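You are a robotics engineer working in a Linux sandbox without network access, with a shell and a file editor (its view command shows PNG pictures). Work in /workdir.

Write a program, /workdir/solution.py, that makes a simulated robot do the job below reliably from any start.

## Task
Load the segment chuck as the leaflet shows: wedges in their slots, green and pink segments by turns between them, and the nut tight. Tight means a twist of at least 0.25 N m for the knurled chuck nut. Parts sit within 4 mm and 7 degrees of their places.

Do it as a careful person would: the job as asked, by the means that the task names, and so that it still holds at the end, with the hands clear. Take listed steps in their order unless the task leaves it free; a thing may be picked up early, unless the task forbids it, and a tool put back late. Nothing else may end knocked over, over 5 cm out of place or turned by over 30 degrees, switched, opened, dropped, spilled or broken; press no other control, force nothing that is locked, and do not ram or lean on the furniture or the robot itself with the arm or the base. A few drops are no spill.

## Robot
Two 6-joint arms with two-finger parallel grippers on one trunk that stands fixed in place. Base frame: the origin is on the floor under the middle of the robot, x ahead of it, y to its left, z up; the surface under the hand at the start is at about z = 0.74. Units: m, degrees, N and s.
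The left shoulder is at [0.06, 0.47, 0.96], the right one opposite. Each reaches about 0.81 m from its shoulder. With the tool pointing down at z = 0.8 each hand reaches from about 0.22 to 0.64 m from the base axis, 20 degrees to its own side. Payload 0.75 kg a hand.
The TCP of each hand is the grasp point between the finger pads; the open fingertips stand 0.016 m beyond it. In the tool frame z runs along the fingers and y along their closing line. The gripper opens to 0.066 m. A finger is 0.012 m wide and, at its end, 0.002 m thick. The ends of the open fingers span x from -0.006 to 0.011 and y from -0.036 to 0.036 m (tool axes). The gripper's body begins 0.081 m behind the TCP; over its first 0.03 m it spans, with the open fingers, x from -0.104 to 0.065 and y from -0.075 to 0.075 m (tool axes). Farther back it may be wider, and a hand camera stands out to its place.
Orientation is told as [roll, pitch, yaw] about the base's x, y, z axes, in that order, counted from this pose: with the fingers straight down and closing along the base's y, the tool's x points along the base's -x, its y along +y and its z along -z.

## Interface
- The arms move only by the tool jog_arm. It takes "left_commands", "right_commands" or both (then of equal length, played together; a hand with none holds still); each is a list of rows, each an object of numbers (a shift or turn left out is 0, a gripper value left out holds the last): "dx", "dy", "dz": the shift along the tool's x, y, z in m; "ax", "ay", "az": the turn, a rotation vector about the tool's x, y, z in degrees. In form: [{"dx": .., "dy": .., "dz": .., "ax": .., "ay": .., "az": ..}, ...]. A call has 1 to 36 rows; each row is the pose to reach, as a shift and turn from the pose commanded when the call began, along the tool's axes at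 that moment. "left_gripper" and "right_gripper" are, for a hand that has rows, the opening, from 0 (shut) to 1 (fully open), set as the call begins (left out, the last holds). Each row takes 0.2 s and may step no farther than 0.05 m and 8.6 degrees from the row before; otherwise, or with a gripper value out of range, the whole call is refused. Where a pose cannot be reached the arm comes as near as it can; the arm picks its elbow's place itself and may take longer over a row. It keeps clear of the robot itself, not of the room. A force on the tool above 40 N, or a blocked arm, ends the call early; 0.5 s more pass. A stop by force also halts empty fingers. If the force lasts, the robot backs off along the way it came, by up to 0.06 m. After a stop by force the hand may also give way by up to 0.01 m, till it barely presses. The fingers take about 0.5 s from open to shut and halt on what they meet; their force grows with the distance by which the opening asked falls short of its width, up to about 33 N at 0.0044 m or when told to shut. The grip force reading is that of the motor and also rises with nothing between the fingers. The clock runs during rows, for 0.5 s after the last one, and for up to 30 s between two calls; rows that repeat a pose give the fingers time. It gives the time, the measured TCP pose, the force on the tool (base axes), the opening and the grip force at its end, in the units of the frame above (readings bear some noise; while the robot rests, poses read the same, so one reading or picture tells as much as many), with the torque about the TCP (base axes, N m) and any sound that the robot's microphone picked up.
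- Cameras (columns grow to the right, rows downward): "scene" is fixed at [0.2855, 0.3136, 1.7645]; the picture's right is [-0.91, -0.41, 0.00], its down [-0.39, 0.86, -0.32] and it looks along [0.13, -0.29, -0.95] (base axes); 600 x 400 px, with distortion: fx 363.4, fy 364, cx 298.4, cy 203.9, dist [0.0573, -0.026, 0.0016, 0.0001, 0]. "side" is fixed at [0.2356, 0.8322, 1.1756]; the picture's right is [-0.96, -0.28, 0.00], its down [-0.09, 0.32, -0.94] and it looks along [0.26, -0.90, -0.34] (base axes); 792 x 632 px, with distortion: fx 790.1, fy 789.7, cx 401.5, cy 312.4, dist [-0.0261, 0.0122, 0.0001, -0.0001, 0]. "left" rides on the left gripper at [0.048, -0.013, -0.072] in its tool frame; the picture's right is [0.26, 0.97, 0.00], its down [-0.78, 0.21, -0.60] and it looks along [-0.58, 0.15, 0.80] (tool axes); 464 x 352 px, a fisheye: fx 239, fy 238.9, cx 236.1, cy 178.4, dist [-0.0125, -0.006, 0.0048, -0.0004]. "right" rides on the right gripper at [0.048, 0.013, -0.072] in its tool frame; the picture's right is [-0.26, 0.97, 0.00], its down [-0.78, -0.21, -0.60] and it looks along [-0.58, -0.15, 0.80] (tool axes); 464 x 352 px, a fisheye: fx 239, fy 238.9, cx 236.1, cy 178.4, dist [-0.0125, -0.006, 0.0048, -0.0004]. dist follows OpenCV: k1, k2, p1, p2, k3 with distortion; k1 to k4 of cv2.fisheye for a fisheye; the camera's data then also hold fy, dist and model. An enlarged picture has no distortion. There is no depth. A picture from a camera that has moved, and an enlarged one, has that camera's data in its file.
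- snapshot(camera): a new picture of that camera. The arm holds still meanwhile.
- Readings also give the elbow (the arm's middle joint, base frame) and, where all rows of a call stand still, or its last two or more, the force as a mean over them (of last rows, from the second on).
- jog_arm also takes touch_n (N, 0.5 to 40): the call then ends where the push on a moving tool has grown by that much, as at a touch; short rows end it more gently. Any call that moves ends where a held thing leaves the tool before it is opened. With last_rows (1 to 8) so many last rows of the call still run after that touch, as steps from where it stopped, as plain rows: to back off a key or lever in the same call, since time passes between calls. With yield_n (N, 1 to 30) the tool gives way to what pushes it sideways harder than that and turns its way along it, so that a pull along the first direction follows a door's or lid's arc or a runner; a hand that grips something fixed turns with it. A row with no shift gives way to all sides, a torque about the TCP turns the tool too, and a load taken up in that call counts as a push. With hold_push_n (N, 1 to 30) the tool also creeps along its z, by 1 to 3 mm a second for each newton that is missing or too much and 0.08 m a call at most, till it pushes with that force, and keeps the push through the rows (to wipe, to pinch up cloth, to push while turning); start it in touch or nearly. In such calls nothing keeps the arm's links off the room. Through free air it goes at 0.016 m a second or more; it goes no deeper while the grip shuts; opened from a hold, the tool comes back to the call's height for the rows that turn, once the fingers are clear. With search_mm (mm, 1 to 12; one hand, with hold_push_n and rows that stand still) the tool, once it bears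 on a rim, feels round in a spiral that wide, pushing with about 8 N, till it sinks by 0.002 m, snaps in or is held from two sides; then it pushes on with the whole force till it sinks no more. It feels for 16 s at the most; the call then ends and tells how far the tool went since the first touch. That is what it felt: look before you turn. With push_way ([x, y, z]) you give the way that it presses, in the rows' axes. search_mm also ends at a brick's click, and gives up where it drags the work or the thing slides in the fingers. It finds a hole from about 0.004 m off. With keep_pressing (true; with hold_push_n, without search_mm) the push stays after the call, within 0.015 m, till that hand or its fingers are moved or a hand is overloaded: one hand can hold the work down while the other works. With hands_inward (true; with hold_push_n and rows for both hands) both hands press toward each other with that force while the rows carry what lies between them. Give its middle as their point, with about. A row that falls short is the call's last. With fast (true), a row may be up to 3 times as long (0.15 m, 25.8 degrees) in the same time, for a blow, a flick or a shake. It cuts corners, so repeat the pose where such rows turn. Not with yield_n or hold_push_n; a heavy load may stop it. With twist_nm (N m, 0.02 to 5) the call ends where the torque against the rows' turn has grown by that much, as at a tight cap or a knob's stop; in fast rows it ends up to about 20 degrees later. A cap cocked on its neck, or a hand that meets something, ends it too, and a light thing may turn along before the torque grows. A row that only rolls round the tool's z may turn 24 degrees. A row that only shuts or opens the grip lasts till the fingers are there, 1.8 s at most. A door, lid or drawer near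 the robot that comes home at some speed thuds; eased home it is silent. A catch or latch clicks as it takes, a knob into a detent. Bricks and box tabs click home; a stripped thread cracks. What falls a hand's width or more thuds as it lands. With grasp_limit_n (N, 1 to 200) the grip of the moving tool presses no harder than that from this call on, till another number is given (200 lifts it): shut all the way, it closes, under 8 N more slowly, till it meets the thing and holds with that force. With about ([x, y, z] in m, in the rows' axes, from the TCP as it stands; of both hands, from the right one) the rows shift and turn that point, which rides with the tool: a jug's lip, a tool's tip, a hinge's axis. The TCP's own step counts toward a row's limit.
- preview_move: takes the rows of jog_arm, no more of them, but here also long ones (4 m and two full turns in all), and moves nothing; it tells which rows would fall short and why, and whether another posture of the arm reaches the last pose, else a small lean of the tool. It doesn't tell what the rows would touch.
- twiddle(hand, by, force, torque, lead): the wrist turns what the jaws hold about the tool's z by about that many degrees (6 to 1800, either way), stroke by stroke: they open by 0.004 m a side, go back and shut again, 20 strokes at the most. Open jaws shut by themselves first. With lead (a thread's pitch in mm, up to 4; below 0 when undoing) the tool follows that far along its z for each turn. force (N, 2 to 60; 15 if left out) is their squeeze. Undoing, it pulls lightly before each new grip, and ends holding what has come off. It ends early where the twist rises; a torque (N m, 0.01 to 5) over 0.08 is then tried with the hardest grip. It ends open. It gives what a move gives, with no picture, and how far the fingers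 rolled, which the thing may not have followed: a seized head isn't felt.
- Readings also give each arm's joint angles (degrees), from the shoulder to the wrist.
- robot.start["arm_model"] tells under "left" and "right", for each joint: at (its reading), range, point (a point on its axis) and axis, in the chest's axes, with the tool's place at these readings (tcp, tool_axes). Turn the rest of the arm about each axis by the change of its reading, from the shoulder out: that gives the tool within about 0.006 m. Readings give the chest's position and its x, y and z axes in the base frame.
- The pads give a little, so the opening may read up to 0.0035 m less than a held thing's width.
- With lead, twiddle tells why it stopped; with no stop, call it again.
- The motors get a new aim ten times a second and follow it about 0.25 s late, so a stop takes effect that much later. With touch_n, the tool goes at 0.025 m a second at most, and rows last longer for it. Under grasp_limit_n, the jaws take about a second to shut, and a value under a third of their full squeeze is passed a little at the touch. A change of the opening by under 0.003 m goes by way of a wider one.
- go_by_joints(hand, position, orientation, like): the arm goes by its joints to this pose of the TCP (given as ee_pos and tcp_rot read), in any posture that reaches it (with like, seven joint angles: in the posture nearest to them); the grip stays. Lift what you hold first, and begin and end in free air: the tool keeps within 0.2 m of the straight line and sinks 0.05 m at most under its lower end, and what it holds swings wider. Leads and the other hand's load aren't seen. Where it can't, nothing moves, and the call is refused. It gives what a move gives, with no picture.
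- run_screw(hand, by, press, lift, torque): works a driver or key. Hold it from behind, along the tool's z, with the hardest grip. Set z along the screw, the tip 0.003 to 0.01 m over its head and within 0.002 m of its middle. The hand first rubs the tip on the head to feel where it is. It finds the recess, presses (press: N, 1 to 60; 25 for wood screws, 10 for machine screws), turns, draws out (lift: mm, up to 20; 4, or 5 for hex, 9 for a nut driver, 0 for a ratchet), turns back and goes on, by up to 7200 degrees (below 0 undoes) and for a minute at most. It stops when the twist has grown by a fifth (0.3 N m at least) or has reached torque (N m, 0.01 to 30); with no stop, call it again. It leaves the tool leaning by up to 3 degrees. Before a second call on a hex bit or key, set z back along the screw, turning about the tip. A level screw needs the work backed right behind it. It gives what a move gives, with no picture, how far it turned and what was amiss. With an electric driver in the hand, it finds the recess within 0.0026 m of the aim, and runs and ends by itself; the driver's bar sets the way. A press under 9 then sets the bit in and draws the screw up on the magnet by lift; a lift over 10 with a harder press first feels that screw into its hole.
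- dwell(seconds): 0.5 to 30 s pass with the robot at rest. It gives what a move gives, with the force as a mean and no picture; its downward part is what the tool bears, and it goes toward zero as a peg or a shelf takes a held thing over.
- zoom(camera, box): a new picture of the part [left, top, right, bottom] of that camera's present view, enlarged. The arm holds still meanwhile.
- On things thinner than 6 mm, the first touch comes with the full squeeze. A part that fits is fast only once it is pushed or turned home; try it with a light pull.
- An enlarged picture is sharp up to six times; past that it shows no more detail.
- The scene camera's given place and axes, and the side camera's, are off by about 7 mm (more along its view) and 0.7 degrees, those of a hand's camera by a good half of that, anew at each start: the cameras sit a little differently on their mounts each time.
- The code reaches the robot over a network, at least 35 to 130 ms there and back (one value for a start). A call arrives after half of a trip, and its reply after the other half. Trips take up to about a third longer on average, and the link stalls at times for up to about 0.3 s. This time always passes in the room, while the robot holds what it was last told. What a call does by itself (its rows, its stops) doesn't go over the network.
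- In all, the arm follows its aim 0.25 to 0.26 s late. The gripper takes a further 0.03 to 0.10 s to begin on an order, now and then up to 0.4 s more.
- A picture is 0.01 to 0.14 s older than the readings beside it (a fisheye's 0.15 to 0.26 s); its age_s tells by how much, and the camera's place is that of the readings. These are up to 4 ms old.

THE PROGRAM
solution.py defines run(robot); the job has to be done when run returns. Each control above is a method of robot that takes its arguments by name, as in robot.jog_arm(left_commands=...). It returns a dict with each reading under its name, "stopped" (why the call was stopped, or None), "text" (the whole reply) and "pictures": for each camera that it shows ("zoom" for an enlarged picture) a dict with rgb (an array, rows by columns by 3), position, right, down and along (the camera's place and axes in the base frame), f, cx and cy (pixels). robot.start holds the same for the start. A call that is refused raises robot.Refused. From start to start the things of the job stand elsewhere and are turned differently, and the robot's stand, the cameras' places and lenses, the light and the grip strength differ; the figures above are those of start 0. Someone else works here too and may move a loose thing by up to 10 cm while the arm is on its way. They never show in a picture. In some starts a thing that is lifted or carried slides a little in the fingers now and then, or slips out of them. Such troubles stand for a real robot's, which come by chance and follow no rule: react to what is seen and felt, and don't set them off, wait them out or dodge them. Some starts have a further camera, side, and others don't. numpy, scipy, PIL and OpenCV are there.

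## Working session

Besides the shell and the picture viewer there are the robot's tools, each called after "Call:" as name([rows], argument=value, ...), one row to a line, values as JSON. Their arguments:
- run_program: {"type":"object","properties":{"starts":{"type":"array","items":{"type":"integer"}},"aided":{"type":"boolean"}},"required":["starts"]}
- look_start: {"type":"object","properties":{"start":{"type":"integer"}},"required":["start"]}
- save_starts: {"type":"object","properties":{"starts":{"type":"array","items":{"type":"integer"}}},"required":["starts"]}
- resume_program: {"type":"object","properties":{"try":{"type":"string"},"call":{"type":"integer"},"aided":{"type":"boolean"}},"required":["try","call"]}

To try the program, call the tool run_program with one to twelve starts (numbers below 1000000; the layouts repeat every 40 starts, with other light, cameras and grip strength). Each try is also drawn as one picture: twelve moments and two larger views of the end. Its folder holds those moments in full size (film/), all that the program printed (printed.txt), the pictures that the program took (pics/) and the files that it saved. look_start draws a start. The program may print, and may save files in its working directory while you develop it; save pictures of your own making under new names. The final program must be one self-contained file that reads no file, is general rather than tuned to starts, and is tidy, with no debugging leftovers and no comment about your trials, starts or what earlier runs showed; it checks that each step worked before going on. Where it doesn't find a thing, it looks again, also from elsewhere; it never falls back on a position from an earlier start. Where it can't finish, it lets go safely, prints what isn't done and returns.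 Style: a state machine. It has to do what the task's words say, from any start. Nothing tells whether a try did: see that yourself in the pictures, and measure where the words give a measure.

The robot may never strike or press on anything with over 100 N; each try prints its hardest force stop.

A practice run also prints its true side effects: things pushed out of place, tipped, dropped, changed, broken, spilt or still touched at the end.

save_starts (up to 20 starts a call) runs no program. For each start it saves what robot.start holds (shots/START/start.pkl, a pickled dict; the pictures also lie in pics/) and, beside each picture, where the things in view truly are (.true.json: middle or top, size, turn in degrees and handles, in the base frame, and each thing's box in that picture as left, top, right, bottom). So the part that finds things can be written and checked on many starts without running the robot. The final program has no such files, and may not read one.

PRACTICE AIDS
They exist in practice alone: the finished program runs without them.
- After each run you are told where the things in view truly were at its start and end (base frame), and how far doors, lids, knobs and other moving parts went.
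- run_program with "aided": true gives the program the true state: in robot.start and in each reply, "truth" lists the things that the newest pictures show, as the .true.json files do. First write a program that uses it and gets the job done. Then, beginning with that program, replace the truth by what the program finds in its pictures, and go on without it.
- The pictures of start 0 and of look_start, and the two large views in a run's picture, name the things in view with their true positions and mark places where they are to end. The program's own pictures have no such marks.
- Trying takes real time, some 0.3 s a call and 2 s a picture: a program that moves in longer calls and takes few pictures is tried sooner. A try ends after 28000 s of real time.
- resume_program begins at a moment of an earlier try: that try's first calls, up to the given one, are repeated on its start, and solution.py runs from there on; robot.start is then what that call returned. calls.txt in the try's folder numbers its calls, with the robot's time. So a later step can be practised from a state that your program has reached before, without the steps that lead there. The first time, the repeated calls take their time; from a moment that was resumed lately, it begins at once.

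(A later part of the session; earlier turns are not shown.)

```bash
cd /workdir && ls && wc -l src/*.py dev/*.py
```

```text
dev
pics
runs
shots
solution.py
src
start0
survey.py
survey2.py
tmp
    86 src/a_geom.py
   234 src/b_shapes.py
   210 src/c_view.py
    55 src/d_kin.py
   256 src/e_arm.py
   156 src/f_bench.py
    91 src/g_look.py
   293 src/h_plan.py
   273 src/i_find.py
   415 src/k_job.py
    28 dev/armdata.py
    41 dev/base0.py
     6 dev/build.py
    15 dev/cams.py
    39 dev/e1.py
    22 dev/e2.py
    35 dev/e3.py
    20 dev/e4.py
    23 dev/e5.py
    49 dev/finger.py
    89 dev/geo.py
   150 dev/hooks.py
    18 dev/joints.py
    17 dev/ld.py
     8 dev/lk.py
    11 dev/mont.py
     9 dev/scenes.py
    26 dev/simplan.py
     6 dev/sub.py
    15 dev/summ.py
     8 dev/sv.py
    22 dev/t.py
    21 dev/torq.py
    19 dev/truth_survey.py
    34 dev/tsv.py
    81 dev/v0.py
    48 dev/x_nut.py
    20 dev/x_prev.py
  2949 total
```

```bash
cd /workdir && cat src/k_job.py
```

```text
# ---------------------------------------------------------------- the job

DRAG_PULL, DRAG_LIFT = 9.0, 7.0
STROKE, ROLL = 165 * DEG, 24 * DEG      # the wrist's way to either side, and its turn in a row
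PITCH = 1.75 * MM
NUT_GRIP, NUT_OPENING = 0.014, 0.057    # the TCP's height over the nut's foot, and the gap that clears it
SNUG, TIGHT, ENOUGH, AMPLE = 0.15, 0.25, 0.33, 0.42   # twists on the nut, N m
MOST_TRIES = 18
STANCES = [((-32, 32), 0.11), ((-65, 10), 0.05), ((65, -10), 0.05)]   # two turns of the hand, and how far back it stands
SWEEP = [np.array([x, y, TABLE_Z]) for y in (0.45, 0.15, -0.15, -0.45) for x in (0.36, 0.60)]
RETRY_OFFSETS = np.array([(0, 0, 0), (0, 0, 0), (0.5, 0.8, 0), (0.5, -0.8, 0), (-0.8, 0, 0)]) * MM


def facing(arm, point):
    """The tool's axes with the fingers down and the camera looking toward a point."""
    way = point - arm.chain.shoulder
    return rot(UP * np.arctan2(way[1], way[0])) * (-1, 1, -1)


def at_height(T, height):
    return shifted(T, UP * (TABLE_Z + height - T[2, 3]))


class Job:
    """The state machine: each state does one step, checks it and gives the next state."""

    def __init__(self, robot):
        self.robot = robot
        self.arms = [Arm(robot, side) for side in ("left", "right")]
        self.bench = Bench()
        self.lost = True          # whether the chuck is still to be found
        self.doubts = set()       # places whose parts want a closer look
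        self.viewpoints = []
        self.calibrated = False
        self.inspected = False
        self.pick = None
        self.spot = None
        self.drags = 0
        self.progress = 0         # the most parts that have been in place
        self.tries = 0            # picks and troubles since then
        self.strokes = 0
        self.idle_twists = []
        self.snug = False
        self.twist = 0.0          # the most that the nut has been tightened with, once it was down
        self.finished = False

    def run(self, state):
        while state and self.tries < MOST_TRIES + 6:
            try:
                state = state()
            except (Trouble, self.robot.Refused) as trouble:
                print(f"Trouble: {trouble}.")
                self.tries += 1
                state = self.recover
        self.report()

    def report(self):
        placed = Counter(part.kind for place, part in self.bench.seated.items() if place not in self.doubts)
        undone = [f"{count} {kind} not in place" for kind, count in (Counter(ORDER) - placed).items()]
        undone += ["nut not tight"] * (not self.finished or self.twist < TIGHT)
        print("Not done: " + ", ".join(undone) if undone else f"Done: the nut is tight at {self.twist:.2f} N m.")

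    # -- steps that the states share

    def park(self, arm):
        if not arm.parked:
            spot = arm.chain.shoulder + (0.17, np.sign(arm.chain.shoulder[1]) * 0.17, 0.03)
            arm.move(*route(arm, self.bench, pose(spot, facing(arm, spot))), stride=FAST)
            arm.parked = True

    def travel(self, arm, goal, gap=None):
        for other in self.arms:
            if other is not arm:
                self.park(other)
        arm.move(*route(arm, self.bench, goal), stride=FAST, gap=gap)

    def expect(self, arm, body):
        if not look(arm, self.bench, body):
            raise Trouble(f"the {body.kind} does not show as it should")

    def overlook(self, arm, point, turn, back, height):
        """Brings the open hand to where its camera looks down at a point."""
        R = rot(UP * turn) @ facing(arm, point)
        goal = at_height(pose(point + R[:, 0] * back, R), height)
        while arm.solve(goal)[1] < 0.04:
            goal = shifted(goal, facing(arm, goal[:3, 3])[:, 0] * 0.01)
        self.travel(arm, goal, OPEN)

    def let_go(self, arm, gap, rise):
        arm.grip(gap)
        arm.load = None
        arm.move(shifted(arm.tool, UP * rise))

    # -- states

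    def survey(self):
        """Takes stock with the scene camera, and notes where a hand's camera should look for what it misses."""
        bench = self.bench
        for arm in self.arms:
            self.park(arm)
        view = top_view(self.robot)
        sight = Sight(view, view.told)
        bench.edge, bench.leaflet, bench.loose = sight.near_edge(), sight.find_leaflet(), []
        sight.cover(bench.leaflet, 10)
        self.lost = not sight.find_chuck(bench)
        self.doubts = set() if self.lost else sight.doubts(bench)
        hints = [bench.seated[place].middle for place in self.doubts] + find_parts([sight], bench)
        self.viewpoints = [(point, *stance) for stance in STANCES for point in hints[:3]]
        self.viewpoints += [(point, *STANCES[0]) for point in [body.middle for body in bench.bodies()[:1]] + SWEEP]
        return self.search

    def search(self):
        """Looks from two sides with a hand's camera at the next viewpoint, as long as anything is amiss."""
        bench = self.bench
        if not self.lost and not self.calibrated:
            return self.calibrate
        if not self.viewpoints or not (self.lost or self.doubts or bench.missing()) or self.tries > MOST_TRIES:
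            return self.plan
        point, turns, back = self.viewpoints.pop(0)
        arm = min(self.arms, key=lambda arm: norm(point - arm.chain.shoulder))
        sights = []
        for turn in turns:
            self.overlook(arm, point, turn * DEG, back, 0.17)
            view = arm.picture()
            look(arm, bench, view=view)
            sights.append(Sight(view, arm.camera))
        if self.lost:
            sights[0].cover(bench.leaflet, 10)
            self.lost = not sights[0].find_chuck(bench)
            return self.search
        near = {place for place in self.doubts if norm((bench.seated[place].middle - point)[:2]) < 0.05}
        if ("plate", 0) not in bench.seated:
            for place in near & (sights[0].doubts(bench) | sights[1].doubts(bench)):
                del bench.seated[place]
        self.doubts -= near
        self.viewpoints[:0] = [(hint, *STANCES[1]) for hint in find_parts(sights, bench)[:1]
                               if turns is STANCES[0][0] and norm(hint - point) < 0.25]
        return self.search

    def calibrate(self):
        """Lets each hand look at the chuck, which shows how far its readings are off."""
        for arm in self.arms:
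            for turn, height in ((25 * DEG, 0.19), (-25 * DEG, 0.15)):
                self.overlook(arm, self.bench.chuck.middle, turn, 0.11, height)
                self.expect(arm, self.bench.chuck)
        self.calibrated = True
        return self.search

    def plan(self):
        bench = self.bench
        kind = bench.next_kind()
        self.tries = 0 if len(bench.seated) > self.progress else self.tries + 1
        self.progress = max(self.progress, len(bench.seated))
        if self.finished or self.tries > MOST_TRIES:
            return self.rest
        if self.lost:
            raise Trouble("the chuck is not found")
        if kind is None:
            return self.reach_nut
        bench.lane = []
        strays = (stray_pick(bench, self.arms, part) for part in bench.loose if not bench.stands_free(part))
        self.pick = next(filter(None, strays), None)
        if not self.pick and kind == "plate" and not self.inspected:
            self.inspected = True
            return self.survey
        if not self.pick and not bench.seated and self.drags < 3:
            self.pick = self.plan_lane()
        self.pick = self.pick or plan_pick(bench, self.arms, kind)
        if not self.pick:
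            raise Trouble(f"no {kind} is found within reach")
        return self.take

    def plan_lane(self):
        """The pick that slides the empty chuck within both arms' reach, or clears its way, if there is need."""
        bench = self.bench
        self.spot, in_way = plan_drag(bench, self.arms)
        if self.spot is None:
            return None
        way = self.spot - bench.chuck.T[:3, 3]
        bench.lane = [bench.chuck.at(shifted(bench.chuck.T, way * k / 4)) for k in range(1, 5)]
        pick = relay_pick(bench, self.arms, in_way[0]) if in_way else drag_pick(bench, self.arms, self.spot)
        if not pick:
            bench.lane = []
        return pick

    def take(self):
        bench, (_, arm, part, hold, width, _) = self.bench, self.pick
        top = TABLE_Z + RIM_TOP if part is bench.chuck else apply(part.T, part.shape.corners)[:, 2].max()
        over = UP * (top + 0.012 - apply(part.T @ hold, hand_points(width))[:, 2].min())
        self.travel(arm, shifted(part.T @ hold, over + UP * 0.02), opening(width))
        self.expect(arm, part)
        for _ in range(3):
            arm.move(shifted(part.T @ hold, over), stride=FAST)
            self.expect(arm, part)
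            if arm.miss(arm.within_reach(shifted(part.T @ hold, over)), PAD) < 4 * MM:
                break
        goal = part.T @ hold
        arm.settle(arm.within_reach(shifted(goal, over)), min(2.5 * MM, (opening(width) - width) / 3), PAD)
        arm.sink(goal)
        arm.settle(goal, 1.3 * MM, PAD)
        if arm.miss(goal, PAD) > 3.5 * MM:
            bench.mishaps.append(goal)
            raise Trouble(f"the fingers did not get round the {part.kind}")
        arm.grip(0)
        if not max(width - 0.017, 0.003) < arm.gap < width + 0.008:
            raise Trouble(f"the fingers did not close on the {part.kind}")
        if part is bench.chuck:
            return self.drag
        bench.loose.remove(part)
        arm.carry(part.at(part.T @ hold @ inverse(squared(part.kind, hold))))
        arm.move(shifted(arm.tool, UP * 0.022))
        if arm.gap < 0.006:
            raise Trouble(f"the {part.kind} slipped out of the fingers")
        return self.seat if self.pick.place else self.set_down

    def drag(self):
        """Pulls the chuck along its lane, easing its weight; the motors lead by what the pull bends the arm."""
        arm, bench = self.pick.arm, self.bench
        self.drags += 1
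        start = arm.tool
        way = self.spot - bench.chuck.T[:3, 3]
        lead = arm.chain.jacobian(arm.q)[:3].T @ ((unit(way) * DRAG_PULL + UP * DRAG_LIFT) @ start[:3, :3]) / STIFFNESS
        for _ in range(int(norm(way) / 0.02) + 4):
            done = (arm.tool - start)[:3, 3] @ unit(way)
            if done > norm(way) - 0.006 or abs(lead[0]) > 6.5 * DEG:
                break
            try:
                arm.follow(arm.path([shifted(start, unit(way) * min(done + 0.022, norm(way)))], SLOW), lead=lead)
            except Trouble:
                break
            lead = arm.command - arm.q - arm.sag - arm.play * arm.way
        bench.chuck.T = shifted(bench.chuck.T, (arm.tool - start)[:3, 3] * (1, 1, 0))
        arm.relax()
        self.let_go(arm, 0.026, 0.03)
        return self.survey

    def seat(self):
        bench, arm, name = self.bench, self.pick.arm, self.pick.place
        place = PLACES[name]

        def aim(height, aside=0.0):
            return at_height(goal @ pose(offset + X * aside), height) @ inverse(arm.load.T)

        def best_pose():
            cost, poses = seating_costs(bench, arm, name, inverse(arm.load.T)[None], np.array([self.pick.width]))
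            return poses[0] if np.isfinite(cost[0]) else None

        def foot():
            return (arm.tool @ arm.load.T)[2, 3] - TABLE_Z

        for attempt, offset in enumerate(RETRY_OFFSETS):
            goal = best_pose()
            if goal is None:
                break
            if attempt == 0:
                self.travel(arm, aim(place.hover + 0.012, place.aside))
            else:
                arm.move(shifted(arm.tool, UP * (place.hover + 0.004 - foot())))
            for _ in range(4):
                self.expect(arm, bench.chuck)
                if arm.miss(arm.within_reach(aim(place.hover, place.aside)), arm.load.T[:3, 3]) < 3 * MM:
                    break
                arm.move(aim(place.hover, place.aside))
            if name[0] not in ROUND:
                goal = bench.place_pose(name)
            arm.move(*[aim(place.gate + 0.0035, place.aside)] * (place.aside != 0), aim(place.gate))
            self.expect(arm, bench.chuck)
            for _ in range(3):
                if arm.miss(aim(min(foot(), place.gate + MM)), arm.load.T[:3, 3]) > 0.7 * MM:
                    lower = min(foot() - 0.7 * MM, place.gate)
                    arm.move(aim(lower if lower > place.ledges[0] + MM else place.gate))
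            if name[0] == "nut":
                arm.sink(aim(STUD_TOP - 0.007))
                return self.start_nut
            if all(arm.sink(aim(ledge - 0.0055), 0.003) < 0.0035 for ledge in place.ledges) and self.press_home(arm, goal):
                part = bench.seated[name] = arm.load.at(goal)
                self.let_go(arm, arm.gap + 0.009, 0.035)
                self.expect(arm, part)
                if not bench.place_of(part):
                    bench.loose.append(bench.seated.pop(name))
                return self.plan
        arm.move(shifted(arm.tool, UP * (place.hover + 0.004 - foot())))
        return self.set_down

    def press_home(self, arm, goal):
        """Lowers the held part straight down until it stands; tells whether it has got to the goal's height."""
        for _ in range(3):
            left = (arm.tool @ arm.load.T - goal)[2, 3]
            arm.follow(arm.path([shifted(arm.tool, -UP * (left + 0.004))], SLOW))
            left = (arm.tool @ arm.load.T - goal)[2, 3]
            if left < MM or arm.bears:
                break
            arm.hang_free()
        return left < 0.0045

    def set_down(self):
        bench, arm = self.bench, self.pick.arm
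        poses, values = staging_values(bench, self.arms, arm.load.kind)
        values = values + 3 * norm(poses[:, :3, 3] - arm.tool[:3, 3])
        cost, goal = best_staging(bench, arm, poses, values, inverse(arm.load.T), arm.gap)
        self.travel(arm, shifted(goal, UP * 0.03) @ inverse(arm.load.T))
        look(arm, bench)
        arm.move(shifted(goal, UP * 0.012) @ inverse(arm.load.T))
        look(arm, bench)
        arm.settle(shifted(goal, UP * 0.010) @ inverse(arm.load.T), 2 * MM)
        if arm.sink(shifted(goal, -UP * 0.004) @ inverse(arm.load.T)) < 0.002:
            arm.sink(shifted(arm.tool, -UP * 0.006))
        part = arm.load.at(goal)
        bench.loose.append(part)
        self.let_go(arm, arm.gap + 0.016, 0.04)
        self.expect(arm, part)
        return self.plan

    def start_nut(self):
        """Turns the nut on to its thread, and tries it with a light pull."""
        arm, bench = self.pick.arm, self.bench
        before = arm.q[5]
        if arm.roll(STROKE - before, ROLL / 2, 2 * SNUG):
            arm.roll(before - arm.q[5], ROLL / 2)
        low = arm.tool
        arm.follow(arm.path([shifted(low, UP * 0.008)], SLOW))
        if (arm.tool - low)[2, 3] > 0.0045 and arm.force[2] > -10:
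            arm.move(shifted(arm.tool, UP * 0.012))
            raise Trouble("the nut did not take the thread")
        arm.relax()
        bench.seated["nut", 0] = arm.load.at(at_height(bench.chuck.T, (low @ arm.load.T)[2, 3] - TABLE_Z - MM))
        arm.load = None
        return self.grip_nut

    def reach_nut(self):
        nut = self.bench.seated["nut", 0]
        poses = [pose(nut.T[:3, 3] + UP * 0.05, facing(arm, nut.middle)) for arm in self.arms]
        arm, goal = min(zip(self.arms, poses), key=lambda pair: pair[0].strain(pair[1]))
        self.pick = Pick(0, arm, nut, None, None, ("nut", 0))
        self.travel(arm, goal, NUT_OPENING)
        arm.move(goal)
        self.expect(arm, nut)
        return self.grip_nut

    def grip_nut(self):
        arm, nut = self.pick.arm, self.bench.seated["nut", 0]
        arm.grip(NUT_OPENING)
        arm.roll(-STROKE - arm.q[5], ROLL)
        self.expect(arm, nut)
        goal = pose(nut.T[:3, 3] + UP * NUT_GRIP, rot(np.cross(arm.tool[:3, 2], -UP)) @ arm.tool[:3, :3])
        arm.settle(goal, 1.5 * MM, tries=3)
        if arm.miss(goal) > 3.5 * MM:
            raise Trouble("the fingers did not get round the nut")
        arm.grip(0)
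        if not 0.035 < arm.gap < 0.046:
            raise Trouble("the fingers did not close on the nut")
        return self.tighten if self.snug else self.turn_nut

    def turn_nut(self):
        """One stroke of the wrist, which ends early where the nut comes down on the collar."""
        arm, nut = self.pick.arm, self.bench.seated["nut", 0]
        before = arm.q[5]
        self.snug = arm.roll(STROKE - before, ROLL, SNUG)
        nut.T = shifted(nut.T, -UP * PITCH * (arm.q[5] - before) / (2 * np.pi))
        self.strokes += 1
        if self.strokes > 16:
            return self.finish
        if not self.snug:
            self.idle_twists.append(arm.twist)
        return self.grip_nut

    def tighten(self):
        """Turns in small steps until the twist is ample or the fingers slip."""
        arm = self.pick.arm
        idle = np.clip(np.median(self.idle_twists or [0.12]), 0.05, 0.2)
        twists, peaks = [0.0], [0.0]
        while peaks[-1] < AMPLE and len(peaks) < 40 and (len(peaks) < 8 or peaks[-1] > peaks[-6] + 0.02):
            arm.roll(4 * DEG, 3 * DEG)
            twists.append(arm.twist - idle)
            peaks.append(max(peaks[-1], np.mean(twists[-2:])))
        arm.relax()
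        self.twist = max(self.twist, peaks[-1])
        self.snug = peaks[-1] > SNUG
        self.strokes += 1
        return self.finish if self.twist > ENOUGH or self.strokes > 16 else self.grip_nut

    def finish(self):
        arm, nut = self.pick.arm, self.bench.seated["nut", 0]
        self.let_go(arm, NUT_OPENING, 0.04)
        self.expect(arm, nut)
        if nut.T[2, 3] > TABLE_Z + COLLAR_TOP + 0.004:
            self.twist = 0.0
        self.finished = True
        return self.survey

    def rest(self):
        for arm in self.arms:
            self.park(arm)
        return None

    def recover(self):
        """Puts down what a hand still holds, frees the hands and takes stock anew."""
        bench = self.bench
        for arm in self.arms:
            arm.read(self.robot.dwell(seconds=0.5))
            if arm.load and arm.gap > 0.006:
                bench.mishaps.append(arm.tool)
                part = arm.load.at(arm.tool @ arm.load.T)
                if not bench.place_of(part) and self.tries < MOST_TRIES + 3:
                    arm.move(shifted(arm.tool, UP * 0.03))
                    return self.set_down
                bench.add(part)
            if not arm.parked:
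                self.let_go(arm, max(arm.gap + 0.009 * arm.shut, 0.02), 0.03)
        return self.survey


def run(robot):
    job = Job(robot)
    job.run(job.survey)
```

```bash
cd /workdir && cat src/a_geom.py src/b_shapes.py src/c_view.py
```

```text
import itertools
from collections import Counter, namedtuple
from functools import cached_property, lru_cache

import cv2
import numpy as np
from scipy.optimize import linear_sum_assignment
from scipy.spatial.transform import Rotation

MM = 1e-3
DEG = np.pi / 180
X, Y, UP = np.eye(3)
TABLE_Z = 0.74


# ---------------------------------------------------------------- poses

def rot(vector):
    return cv2.Rodrigues(np.asarray(vector, float))[0]


def rot_vector(R):
    return Rotation.from_matrix(R).as_rotvec()


def pose(p=(0, 0, 0), R=None):
    T = np.eye(4)
    T[:3, 3] = p
    if R is not None:
        T[:3, :3] = R
    return T


def flat_pose(x, y, yaw=0.0, z=TABLE_Z):
    return pose((x, y, z), rot(UP * yaw))


def inverse(T):
    return np.linalg.inv(T)


def apply(T, points):
    return np.asarray(points) @ T[:3, :3].T + T[:3, 3]


def shifted(T, shift):
    T = T.copy()
    T[..., :3, 3] += shift
    return T


def nudged(T, step):
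    """T after a shift and a turn (six numbers) along its own axes."""
    return T @ pose(step[:3], rot(step[3:]))


def difference(A, B):
    """The step along A's axes that leads from A to B."""
    D = inverse(A) @ B
    return np.r_[D[:3, 3], rot_vector(D[:3, :3])]


def blend(A, B, share):
    return nudged(A, difference(A, B) * share)


def yaw_of(T):
    return np.arctan2(T[1, 0], T[0, 0])


def norm(v):
    return np.linalg.norm(v, axis=-1)


def unit(v):
    return v / np.maximum(norm(v), 1e-12)[..., None]


def wrap(angle, period=2 * np.pi):
    return (angle + period / 2) % period - period / 2


def heading(angle):
    return np.stack([np.cos(angle), np.sin(angle), 0 * angle], -1)


# ---------------------------------------------------------------- shapes

class Shape:
    """A thing's visible edges and the convex solids that it is made of, in its own frame."""

    def __init__(self, spacing):
        self.spacing = spacing
        self.edges = np.zeros((0, 14))   # point, direction, two face normals, chamfer, rounded
        self.cylinders = []              # radius, bottom, top
        self.solids = []                 # face normals, face offsets, corners
        self.basin = None                # inner radius, height of a rim round a hollow

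    def add_edge(self, a, b, face_a, face_b, chamfer=0.0, rounded=False):
        count = max(1, round(norm(b - a) / self.spacing))
        points = a + np.outer((np.arange(count) + 0.5) / count, b - a)
        rest = np.r_[unit(b - a), face_a, face_b, chamfer, rounded]
        self.edges = np.r_[self.edges, np.c_[points, np.tile(rest, (count, 1))]]

    def add_circle(self, radius, z, flat, side, chamfer=0.0):
        """flat is +1 for a top edge, 0 for a foot; side is +1 for an outer wall, -1 for a bore."""
        count = max(20, round(2 * np.pi * radius / self.spacing))
        angles = np.arange(count) * 2 * np.pi / count
        out = heading(angles)
        face = np.tile(UP * flat, (count, 1)) if flat else out * side
        self.edges = np.r_[self.edges, np.c_[out * radius + UP * z, heading(angles + np.pi / 2), face,
                                             out * side, np.full(count, chamfer), np.zeros(count)]]

    def add_solid(self, low, high):
        """The solid between two level polygons that run anticlockwise; gives its side normals."""
        sides = unit(np.cross(np.roll(low, -1, 0) - low, high - low))
        normals = np.r_[sides, [UP, -UP]]
        offsets = np.r_[(sides * low).sum(1), high[0, 2], -low[0, 2]]
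        self.solids.append((normals, offsets, np.r_[low, high]))
        return sides

    def add_prism(self, outline, bottom, top, chamfer=0.0, sides=None, floor=False):
        low, high = (np.c_[outline, np.full(len(outline), z)] for z in (bottom, top))
        normals = self.add_solid(low, high)
        for i in range(len(low)) if sides is None else sides:
            j = (i + 1) % len(low)
            self.add_edge(high[i], high[j], UP, normals[i], chamfer)
            self.add_edge(low[i], low[j], normals[i] if floor else -UP, normals[i], 0 if floor else chamfer)
            if not floor:
                rounded = normals[i - 1] @ normals[i] > 0.9
                self.add_edge(low[i], high[i], normals[i - 1], normals[i], 0 if rounded else chamfer, rounded)

    def add_cylinder(self, radius, bottom, top, chamfer, solid=True):
        self.add_circle(radius, top, 1, 1, chamfer)
        self.add_circle(radius, bottom, 0, 1)
        self.cylinders.append((radius, bottom, top - chamfer))
        if solid:
            ring = heading(np.arange(20) * np.pi / 10) * radius
            self.add_solid(ring + UP * bottom, ring + UP * top)

    @cached_property
    def rim(self):
        ring = heading(np.arange(36) * 10 * DEG) * CHUCK_RADIUS
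        return [np.r_[ring, ring + UP * RIM_TOP]] if self.basin else []

    @cached_property
    def corners(self):
        return np.concatenate([solid[2] for solid in self.solids] + self.rim)

    @cached_property
    def middle(self):
        return (self.corners.min(0) + self.corners.max(0)) / 2

    @cached_property
    def radius(self):
        return norm(self.corners - self.middle).max()

    def facing_edges(self, eye):
        """Points, directions and, on the outline, outward normals of the edges that face the eye."""
        E = self.edges
        points, along, a, b, chamfer = E[:, :3], E[:, 3:6], E[:, 6:9], E[:, 9:12], E[:, 12:13]
        sight = unit(eye - points)
        sees_a, sees_b = (a * sight).sum(1) > 0, (b * sight).sum(1) > 0
        outline = sees_a ^ sees_b
        keep = np.where(E[:, 13] > 0, outline, sees_a | sees_b)
        out = unit(np.cross(along, sight))
        out *= np.sign((out * (a + b)).sum(1))[:, None]
        share = np.where(outline, (out * (a - b)).sum(1) > 0, 0.5)[:, None]
        points = points - chamfer * (share * b + (1 - share) * a)
        found = [np.c_[points, along, out * (outline | ((a * b).sum(1) > 0.999))[:, None]][keep]]
        for radius, bottom, top in self.cylinders:
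            if norm(eye[:2]) > radius:
                for sign in (-1, 1):
                    side = heading(np.arctan2(eye[1], eye[0]) + sign * np.arccos(radius / norm(eye[:2])))
                    zs = np.arange(bottom + self.spacing / 2, top, self.spacing)
                    found.append(np.c_[side * radius + np.outer(zs, UP), np.tile(np.r_[UP, side], (len(zs), 1))])
        found = np.concatenate(found)
        return found[:, :3], found[:, 3:6], found[:, 6:]

    def hides(self, points, eye, margin):
        """Which points the shape, grown by the margin, hides from the eye."""
        sight = unit(eye - points)
        reach = norm(eye - points)
        start = points + sight * 1.5 * MM
        hidden = np.zeros(len(points), bool)
        for normals, offsets, _ in self.solids:
            slope = sight @ normals.T
            t = (offsets + margin - start @ normals.T) / np.where(abs(slope) < 1e-9, 1e-9, slope)
            hidden |= np.where(slope < 0, t, 0).max(1) < np.minimum(np.where(slope >= 0, t, 9).min(1), reach)
        if self.basin:
            inner, top = self.basin
            rise = np.maximum(sight[:, 2], 1e-6)
            at_top = norm((start + sight * ((top - start[:, 2]) / rise)[:, None])[:, :2])
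            inside = norm(points[:, :2]) < inner + MM
            beyond = norm(points[:, :2]) > CHUCK_RADIUS + MM
            hidden |= (points[:, 2] < top - 3 * MM) & np.where(inside, at_top > inner + MM,
                                                               beyond & (at_top < CHUCK_RADIUS))
        return hidden

    def distance(self, points):
        """A lower bound of each point's distance from the shape; below zero inside it."""
        gaps = [(points @ normals.T - offsets).max(1) for normals, offsets, _ in self.solids]
        if self.basin:
            inner, top = self.basin
            radius = norm(points[:, :2])
            gaps.append(np.max([inner - radius, radius - CHUCK_RADIUS, points[:, 2] - top], 0))
            gaps.append(np.maximum(radius - CHUCK_RADIUS, points[:, 2] - FLOOR))
        return np.min(gaps, 0)


FINGERTIP = 0.016
CHUCK_RADIUS = 0.100
FLOOR, STAR_TOP, RIM_TOP, STUD_TOP = 0.0163, 0.0283, 0.038, 0.094
HEIGHT = {"chuck": STUD_TOP, "wedge": 0.030, "green": 0.085, "pink": 0.085,
          "plate": 0.026, "collar": 0.009, "nut": 0.019}


def chuck_shape():
    shape = Shape(3.5 * MM)
    shape.add_cylinder(CHUCK_RADIUS, MM, RIM_TOP, 2 * MM, solid=False)
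    shape.add_circle(0.092, RIM_TOP, 1, -1, 1.6 * MM)
    shape.add_circle(0.092, FLOOR, 0, -1)
    shape.basin = (0.092, RIM_TOP)
    hub = []
    for k in range(6):
        this, following = (rot(UP * n * np.pi / 3)[:2, :2] for n in (k, k + 1))
        land = [this @ (0.0377, 0.0077), this @ (0.0668, 0.0115),
                following @ (0.0668, -0.0115), following @ (0.0377, -0.0077)]
        shape.add_prism(land, FLOOR, STAR_TOP, sides=range(3), floor=True)
        hub += [this @ (0.0377, -0.0077), land[0]]
    shape.add_prism(hub, FLOOR, STAR_TOP, sides=range(0, 12, 2), floor=True)
    shape.add_cylinder(0.0059, STAR_TOP, STUD_TOP, MM)
    return shape


def wedge_shape():
    shape = Shape(2.5 * MM)
    shape.add_prism([(-0.0255, -0.0065), (0.0255, -0.0133), (0.0255, 0.0133), (-0.0255, 0.0065)],
                    0, HEIGHT["wedge"], 0.4 * MM)
    return shape


def segment_shape():
    shape = Shape(3 * MM)
    angles = np.linspace(-1, 1, 9) * np.arcsin(0.032 / 0.088)
    arc = heading(angles)[:, :2] * 0.088 + (0.0131 - 0.088, 0)
    shape.add_prism([(-0.0131, -0.0237), *arc, (-0.0131, 0.0237)], 0, HEIGHT["green"], 0.5 * MM)
    return shape


def ring_shape(steps, bore, spacing):
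    shape = Shape(spacing)
    for radius, bottom, top in steps:
        shape.add_cylinder(radius, bottom, top, 0.8 * MM)
    shape.add_circle(bore, steps[-1][2], 1, -1, 0.8 * MM)
    return shape


def leaflet_shape():
    """A leaning board and its foot, from the middle of their front edge."""
    shape = Shape(1.0)
    plan = np.array([(0, -0.21, 0), (1, -0.21, 0), (1, 0.21, 0), (0, 0.21, 0)])
    board, foot = plan * (0.006, 1, 1), plan * (0.23, 1, 1)
    shape.add_solid(board, board + (0.149, 0, 0.257))
    shape.add_solid(foot, foot + UP * 0.012)
    return shape


def finger_outline(side, rise):
    """A finger's section so far behind its tip; side is the sign of its y, and y = 0 is the pad."""
    near, far = 0.0079 + 0.211 * rise, -0.0022 - 0.33 * rise
    low, high = sorted((side * (0.0003 + 0.09 * rise), side * (0.0019 + 0.407 * rise)))
    return np.array([(x, y, FINGERTIP - rise) for x, y in ((far, low), (near, low), (near, high), (far, high))])


def finger_shape(side):
    shape = Shape(1.5 * MM)
    tip, middle = finger_outline(side, 0.0), finger_outline(side, 0.04)
    normals = shape.add_solid(finger_outline(side, 0.055), tip)
    for i in range(4):
        shape.add_edge(tip[i], tip[(i + 1) % 4], UP, normals[i], rounded=True)
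        shape.add_edge(tip[i], middle[i], normals[i - 1], normals[i], rounded=True)
    root = finger_outline(side, 0.06) + np.outer((-1, 1, 1, -1), (0.007, 0, 0)) + UP * 0.014
    shape.add_solid(root - UP * 0.05, root)
    return shape


SHAPES = {
    "chuck": chuck_shape(), "wedge": wedge_shape(), "green": segment_shape(), "pink": segment_shape(),
    "plate": ring_shape([(0.056, 0.0004, 0.008), (0.019, 0.008, 0.026)], 0.0063, 3 * MM),
    "collar": ring_shape([(0.015, 0.0004, 0.009)], 0.0064, 1.5 * MM),
    "nut": ring_shape([(0.0212, 0.006, 0.019)], 0.0061, 2 * MM),
    "leaflet": leaflet_shape(),
}
FINGERS = {side: finger_shape(side) for side in (-1, 1)}


class Body:
    """A shape at a pose."""

    def __init__(self, kind, T, shape=None):
        self.kind = kind
        self.T = T
        self.shape = shape or SHAPES[kind]

    @property
    def middle(self):
        return apply(self.T, self.shape.middle)

    def at(self, T):
        return Body(self.kind, T, self.shape)

    def distance(self, points):
        return self.shape.distance(apply(inverse(self.T), points))


def finger_bodies(tool, gap):
    return [Body("finger", tool @ pose((0, side * gap / 2, 0)), FINGERS[side]) for side in (-1, 1)]


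# ---------------------------------------------------------------- pictures and pose fitting

class View:
    """One picture, its lens, the camera's pose as told, and the bodies that ride with the camera."""

    def __init__(self, picture, riders=()):
        self.riders = list(riders)
        self.rgb = np.ascontiguousarray(picture["rgb"])
        self.focus = np.array([picture["f"], picture.get("fy", picture["f"])])
        self.centre = np.array([picture["cx"], picture["cy"]])
        self.model = picture.get("model")
        self.k = picture.get("dist")
        self.size = np.array(self.rgb.shape[1::-1])
        u, _, vt = np.linalg.svd(np.array([picture["right"], picture["down"], picture["along"]]).T)
        self.told = pose(picture["position"], u @ vt)
        self.tones = cv2.GaussianBlur(np.sqrt(self.rgb.astype(np.float32) + 8), (0, 0), 0.6)

    def project(self, X):
        k = self.k
        if self.model == "fisheye":
            radius = norm(X[..., :2]) + 1e-12
            angle = np.arctan2(radius, X[..., 2])
            a2 = np.minimum(angle * angle, 2.5)
            x = X[..., :2] * (angle * (1 + a2 * (k[0] + a2 * (k[1] + a2 * (k[2] + a2 * k[3])))) / radius)[..., None]
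        else:
            x = X[..., :2] / np.maximum(X[..., 2:], 1e-3)
            if self.model:
                a, b = x[..., 0], x[..., 1]
                r2 = np.minimum(a * a + b * b, 1.5)
                x = x * (1 + r2 * (k[0] + r2 * (k[1] + r2 * k[4])))[..., None] + np.stack(
                    [2 * k[2] * a * b + k[3] * (r2 + 2 * a * a), k[2] * (r2 + 2 * b * b) + 2 * k[3] * a * b], -1)
        return x * self.focus + self.centre

    def rays(self, pixels):
        """Unit directions, in the camera's frame, of what these pixels show."""
        x = (pixels - self.centre) / self.focus
        for _ in range(6):
            if self.model == "fisheye":
                angle = norm(x)[..., None] + 1e-9
                rays = np.concatenate([x * np.sin(angle) / angle, np.cos(angle)], -1)
            else:
                rays = unit(np.concatenate([x, np.ones_like(x[..., :1])], -1))
            x = x + (pixels - self.project(rays)) / self.focus
        return rays

    def on_plane(self, camera, pixels, z):
        rays = self.rays(pixels) @ camera[:3, :3].T
        return camera[:3, 3] + rays * ((z - camera[2, 3]) / np.minimum(rays[..., 2:], -1e-3))

    def shows(self, pixels, border=3):
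        inside = ((pixels > border) & (pixels < self.size - 1 - border)).all(-1)
        if self.model == "fisheye":
            inside &= norm((pixels - self.centre) / self.focus) < 0.98
        return inside

    def edge_candidates(self, pixels, normals, reach):
        """Offsets along each normal, and strengths, of the strongest edges near each pixel."""
        offsets = np.arange(-reach - 1, reach + 1.1, 0.5)
        line = pixels[:, None] + offsets[None, :, None] * normals[:, None]
        aside = (normals[:, ::-1] * (-1, 1))[:, None]
        profile = sum(sample(self.tones, line + aside * n, cv2.INTER_CUBIC) for n in (-1.2, 0, 1.2)) / 3
        slope = norm(profile[:, 2:] - profile[:, :-2])
        before, here, after = slope[:, :-2], slope[:, 1:-1], slope[:, 2:]
        strength = np.where((here > before) & (here >= after), here, 0)
        place = offsets[2:-2] + 0.25 * (before - after) / np.minimum(before - 2 * here + after, -1e-6)
        best = np.argsort(-strength, 1)[:, :4]
        strength = np.take_along_axis(strength, best, 1)
        return np.where(strength > 0, np.take_along_axis(place, best, 1), 0), strength


def sample(image, pixels, method=cv2.INTER_LINEAR):
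    """Values of an image at a grid (rows, columns, 2) of pixels."""
    return cv2.remap(image, pixels.astype(np.float32), None, method, borderMode=cv2.BORDER_REPLICATE)


def unhidden(points, eye, bodies, own=None):
    """Which of these points (base frame) no body hides from the eye."""
    free = np.ones(len(points), bool)
    sight = unit(points - eye)
    for other in bodies:
        test = free & (norm(np.cross(sight, other.middle - eye)) < other.shape.radius + 2 * MM)
        if test.any():
            back = inverse(other.T)
            margin = -0.3 * MM if other is own else 1.2 * MM if other.kind == "finger" else 0.2 * MM
            free[test] = ~other.shape.hides(apply(back, points[test]), apply(back, eye), margin)
    return free


def visible_edges(view, camera, body, bodies):
    points, along, out = body.shape.facing_edges(apply(inverse(body.T), camera[:3, 3]))
    keep = view.shows(view.project(apply(inverse(camera) @ body.T, points)))
    others = [b for b in bodies if b is not body and not (b.kind == body.kind == "finger")]
    others += [b.at(camera @ b.T) for b in view.riders]
    keep[keep] = unhidden(apply(body.T, points[keep]), camera[:3, 3], [body] + others, body)
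    return points[keep], along[keep], out[keep]


def image_normals(view, X, along):
    pixels = view.project(X)
    return pixels, unit(view.project(X + along * 1e-4) - pixels)[:, ::-1] * (1, -1)


Fit = namedtuple("Fit", "camera bodies support counts covariance")
STEP_DOWN = (7, 5, 3.5, 2.5, 2.5)
EDGE_FLOOR, EDGE_FULL = 0.12, 0.8


def fit_edges(view, camera, camera_spread, bodies, spreads, blockers=(), reaches=STEP_DOWN, anchors=None):
    """Moves the camera and the bodies until their edges lie on the picture's.

    A spread is a matrix whose columns are the steps (see nudged) that count as one standard deviation
    from the anchor; the anchors are the camera's pose and the bodies' poses, the given ones by default.
    """
    anchors = anchors or [camera] + [b.T for b in bodies]
    spreads = [camera_spread] + list(spreads)
    poses = [camera] + [b.T for b in bodies]
    ends = np.cumsum([0] + [s.shape[1] for s in spreads])
    blocks = [slice(a, b) for a, b in zip(ends, ends[1:])]
    x = np.concatenate([np.linalg.pinv(s) @ difference(a, T) for s, a, T in zip(spreads, anchors, poses)])
    for turn, reach in enumerate(reaches):
        placed = [b.at(T) for b, T in zip(bodies, poses[1:])]
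        if turn in (0, len(reaches) - 2):
            edges = [visible_edges(view, poses[0], b, placed + list(blockers)) for b in placed]
        matches = {}
        for i, (points, along, _) in enumerate(edges):
            if len(points):
                T = inverse(poses[0]) @ poses[i + 1]
                pixels, normals = image_normals(view, apply(T, points), along @ T[:3, :3].T)
                matches[i] = (points, pixels, normals, *view.edge_candidates(pixels, normals, reach))
        support, counts = np.zeros(len(bodies)), np.zeros(len(bodies))
        for width in np.array([0.5, 0.4, 0.3]) * reach:
            H, g = np.eye(len(x)), -x.copy()
            for i, (points, pixels, normals, offsets, strength) in matches.items():
                T = inverse(poses[0]) @ poses[i + 1]
                X = apply(T, points)
                now = view.project(X)
                slope = np.stack([((view.project(X + e * 1e-5) - now) * normals).sum(1) for e in np.eye(3)], 1) / 1e-5
                miss = offsets - ((now - pixels) * normals).sum(1)[:, None]
                trust = np.clip((strength - EDGE_FLOOR) / (EDGE_FULL - EDGE_FLOOR), 0, 1)
                trust *= 0.5 + 0.5 * strength / (strength.max(1, keepdims=True) + 1e-9)
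                weight = trust * np.exp(-0.5 * (miss / width) ** 2)
                support[i], counts[i] = np.sqrt(weight.max(1)).mean(), len(points)
                weight /= weight.sum(1, keepdims=True) + 0.15
                weight /= 4 * (0.3 + (0.4 * width) ** 2 + (0.2 * MM * norm(slope)[:, None]) ** 2)
                local = slope @ T[:3, :3]
                J = np.zeros((len(points), len(x)))
                J[:, blocks[0]] = -np.c_[slope, np.cross(X, slope)] @ spreads[0]
                J[:, blocks[i + 1]] = np.c_[local, np.cross(points, local)] @ spreads[i + 1]
                H += J.T @ (J * weight.sum(1)[:, None])
                g += J.T @ (weight * miss).sum(1)
            step = np.linalg.solve(H, g)
            x += step
            poses = [nudged(T, s @ step[block]) for T, s, block in zip(poses, spreads, blocks)]
    covariance = camera_spread @ np.linalg.inv(H)[blocks[0], blocks[0]] @ camera_spread.T
    return Fit(poses[0], [b.at(T) for b, T in zip(bodies, poses[1:])], support, counts, covariance)


def spread(shift, turn, about=(0, 0, 0), axes=np.eye(3)):
    """A spread of so much shift and so much turn (a number or one for each axis) about a point."""
    S = np.kron(np.eye(2), axes) * np.r_[np.broadcast_to(shift, 3), np.broadcast_to(turn, 3)]
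    S[:3, 3:] = np.cross(about, S[3:, 3:].T).T
    return S[:, abs(S).sum(0) > 0]


FIXED = np.zeros((6, 0))


def search_shift(view, camera, bodies, blockers, shifts, blur, count=1):
    """The camera's poses, of those shifted by the given steps, at which the most edges agree."""
    points, along = [], []
    for body in bodies:
        p, t, _ = visible_edges(view, camera, body, list(bodies) + list(blockers))
        points.append(apply(inverse(camera) @ body.T, p))
        along.append(t @ (camera[:3, :3].T @ body.T[:3, :3]).T)
    points, along = np.concatenate(points), np.concatenate(along)
    if len(points) < 10:
        return [camera]
    stride = 1 + len(points) // 350
    points, along = points[::stride], along[::stride]
    normals = image_normals(view, points, along)[1]
    gx, gy = (cv2.Sobel(view.tones, -1, *d, scale=1 / 8) for d in ((1, 0), (0, 1)))
    field = np.dstack([(gx * gx - gy * gy).sum(2), (2 * gx * gy).sum(2)])
    field /= (norm(field) + 0.05)[..., None]
    field = cv2.GaussianBlur(field, (0, 0), blur)
    wanted = np.c_[normals[:, 0] ** 2 - normals[:, 1] ** 2, 2 * normals[:, 0] * normals[:, 1]]
    pixels = view.project(points[None] - (shifts @ camera[:3, :3])[:, None])
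    scores = ((sample(field, pixels) * wanted).sum(2) * view.shows(pixels)).sum(1)
    found = []
    for _ in range(count):
        best = shifts[scores.argmax()]
        found.append(shifted(camera, best))
        scores[norm(shifts - best) < 0.3 * norm(shifts).max()] = -np.inf
    return found


def grid(half_widths, steps):
    axes = [np.arange(-round(w / s), round(w / s) + 1) * s
            for w, s in zip(np.broadcast_to(half_widths, 3), np.broadcast_to(steps, 3))]
    return np.array(list(itertools.product(*axes)))


def find_mount(view, mount, gap):
    """The hand camera's true pose in the tool frame, from the outline of the fingers."""
    fingers = finger_bodies(np.eye(4), gap)
    starts = search_shift(view, mount, fingers, [], grid(7 * MM, MM), 1.5, 3)
    fits = [fit_edges(view, start, spread(3 * MM, 0.2 * DEG), fingers, [FIXED] * 2, reaches=(5, 4, 3, 2.5, 2.5),
                      anchors=[mount] + [f.T for f in fingers]) for start in starts]
    return max(fits, key=lambda fit: fit.support.sum())
```

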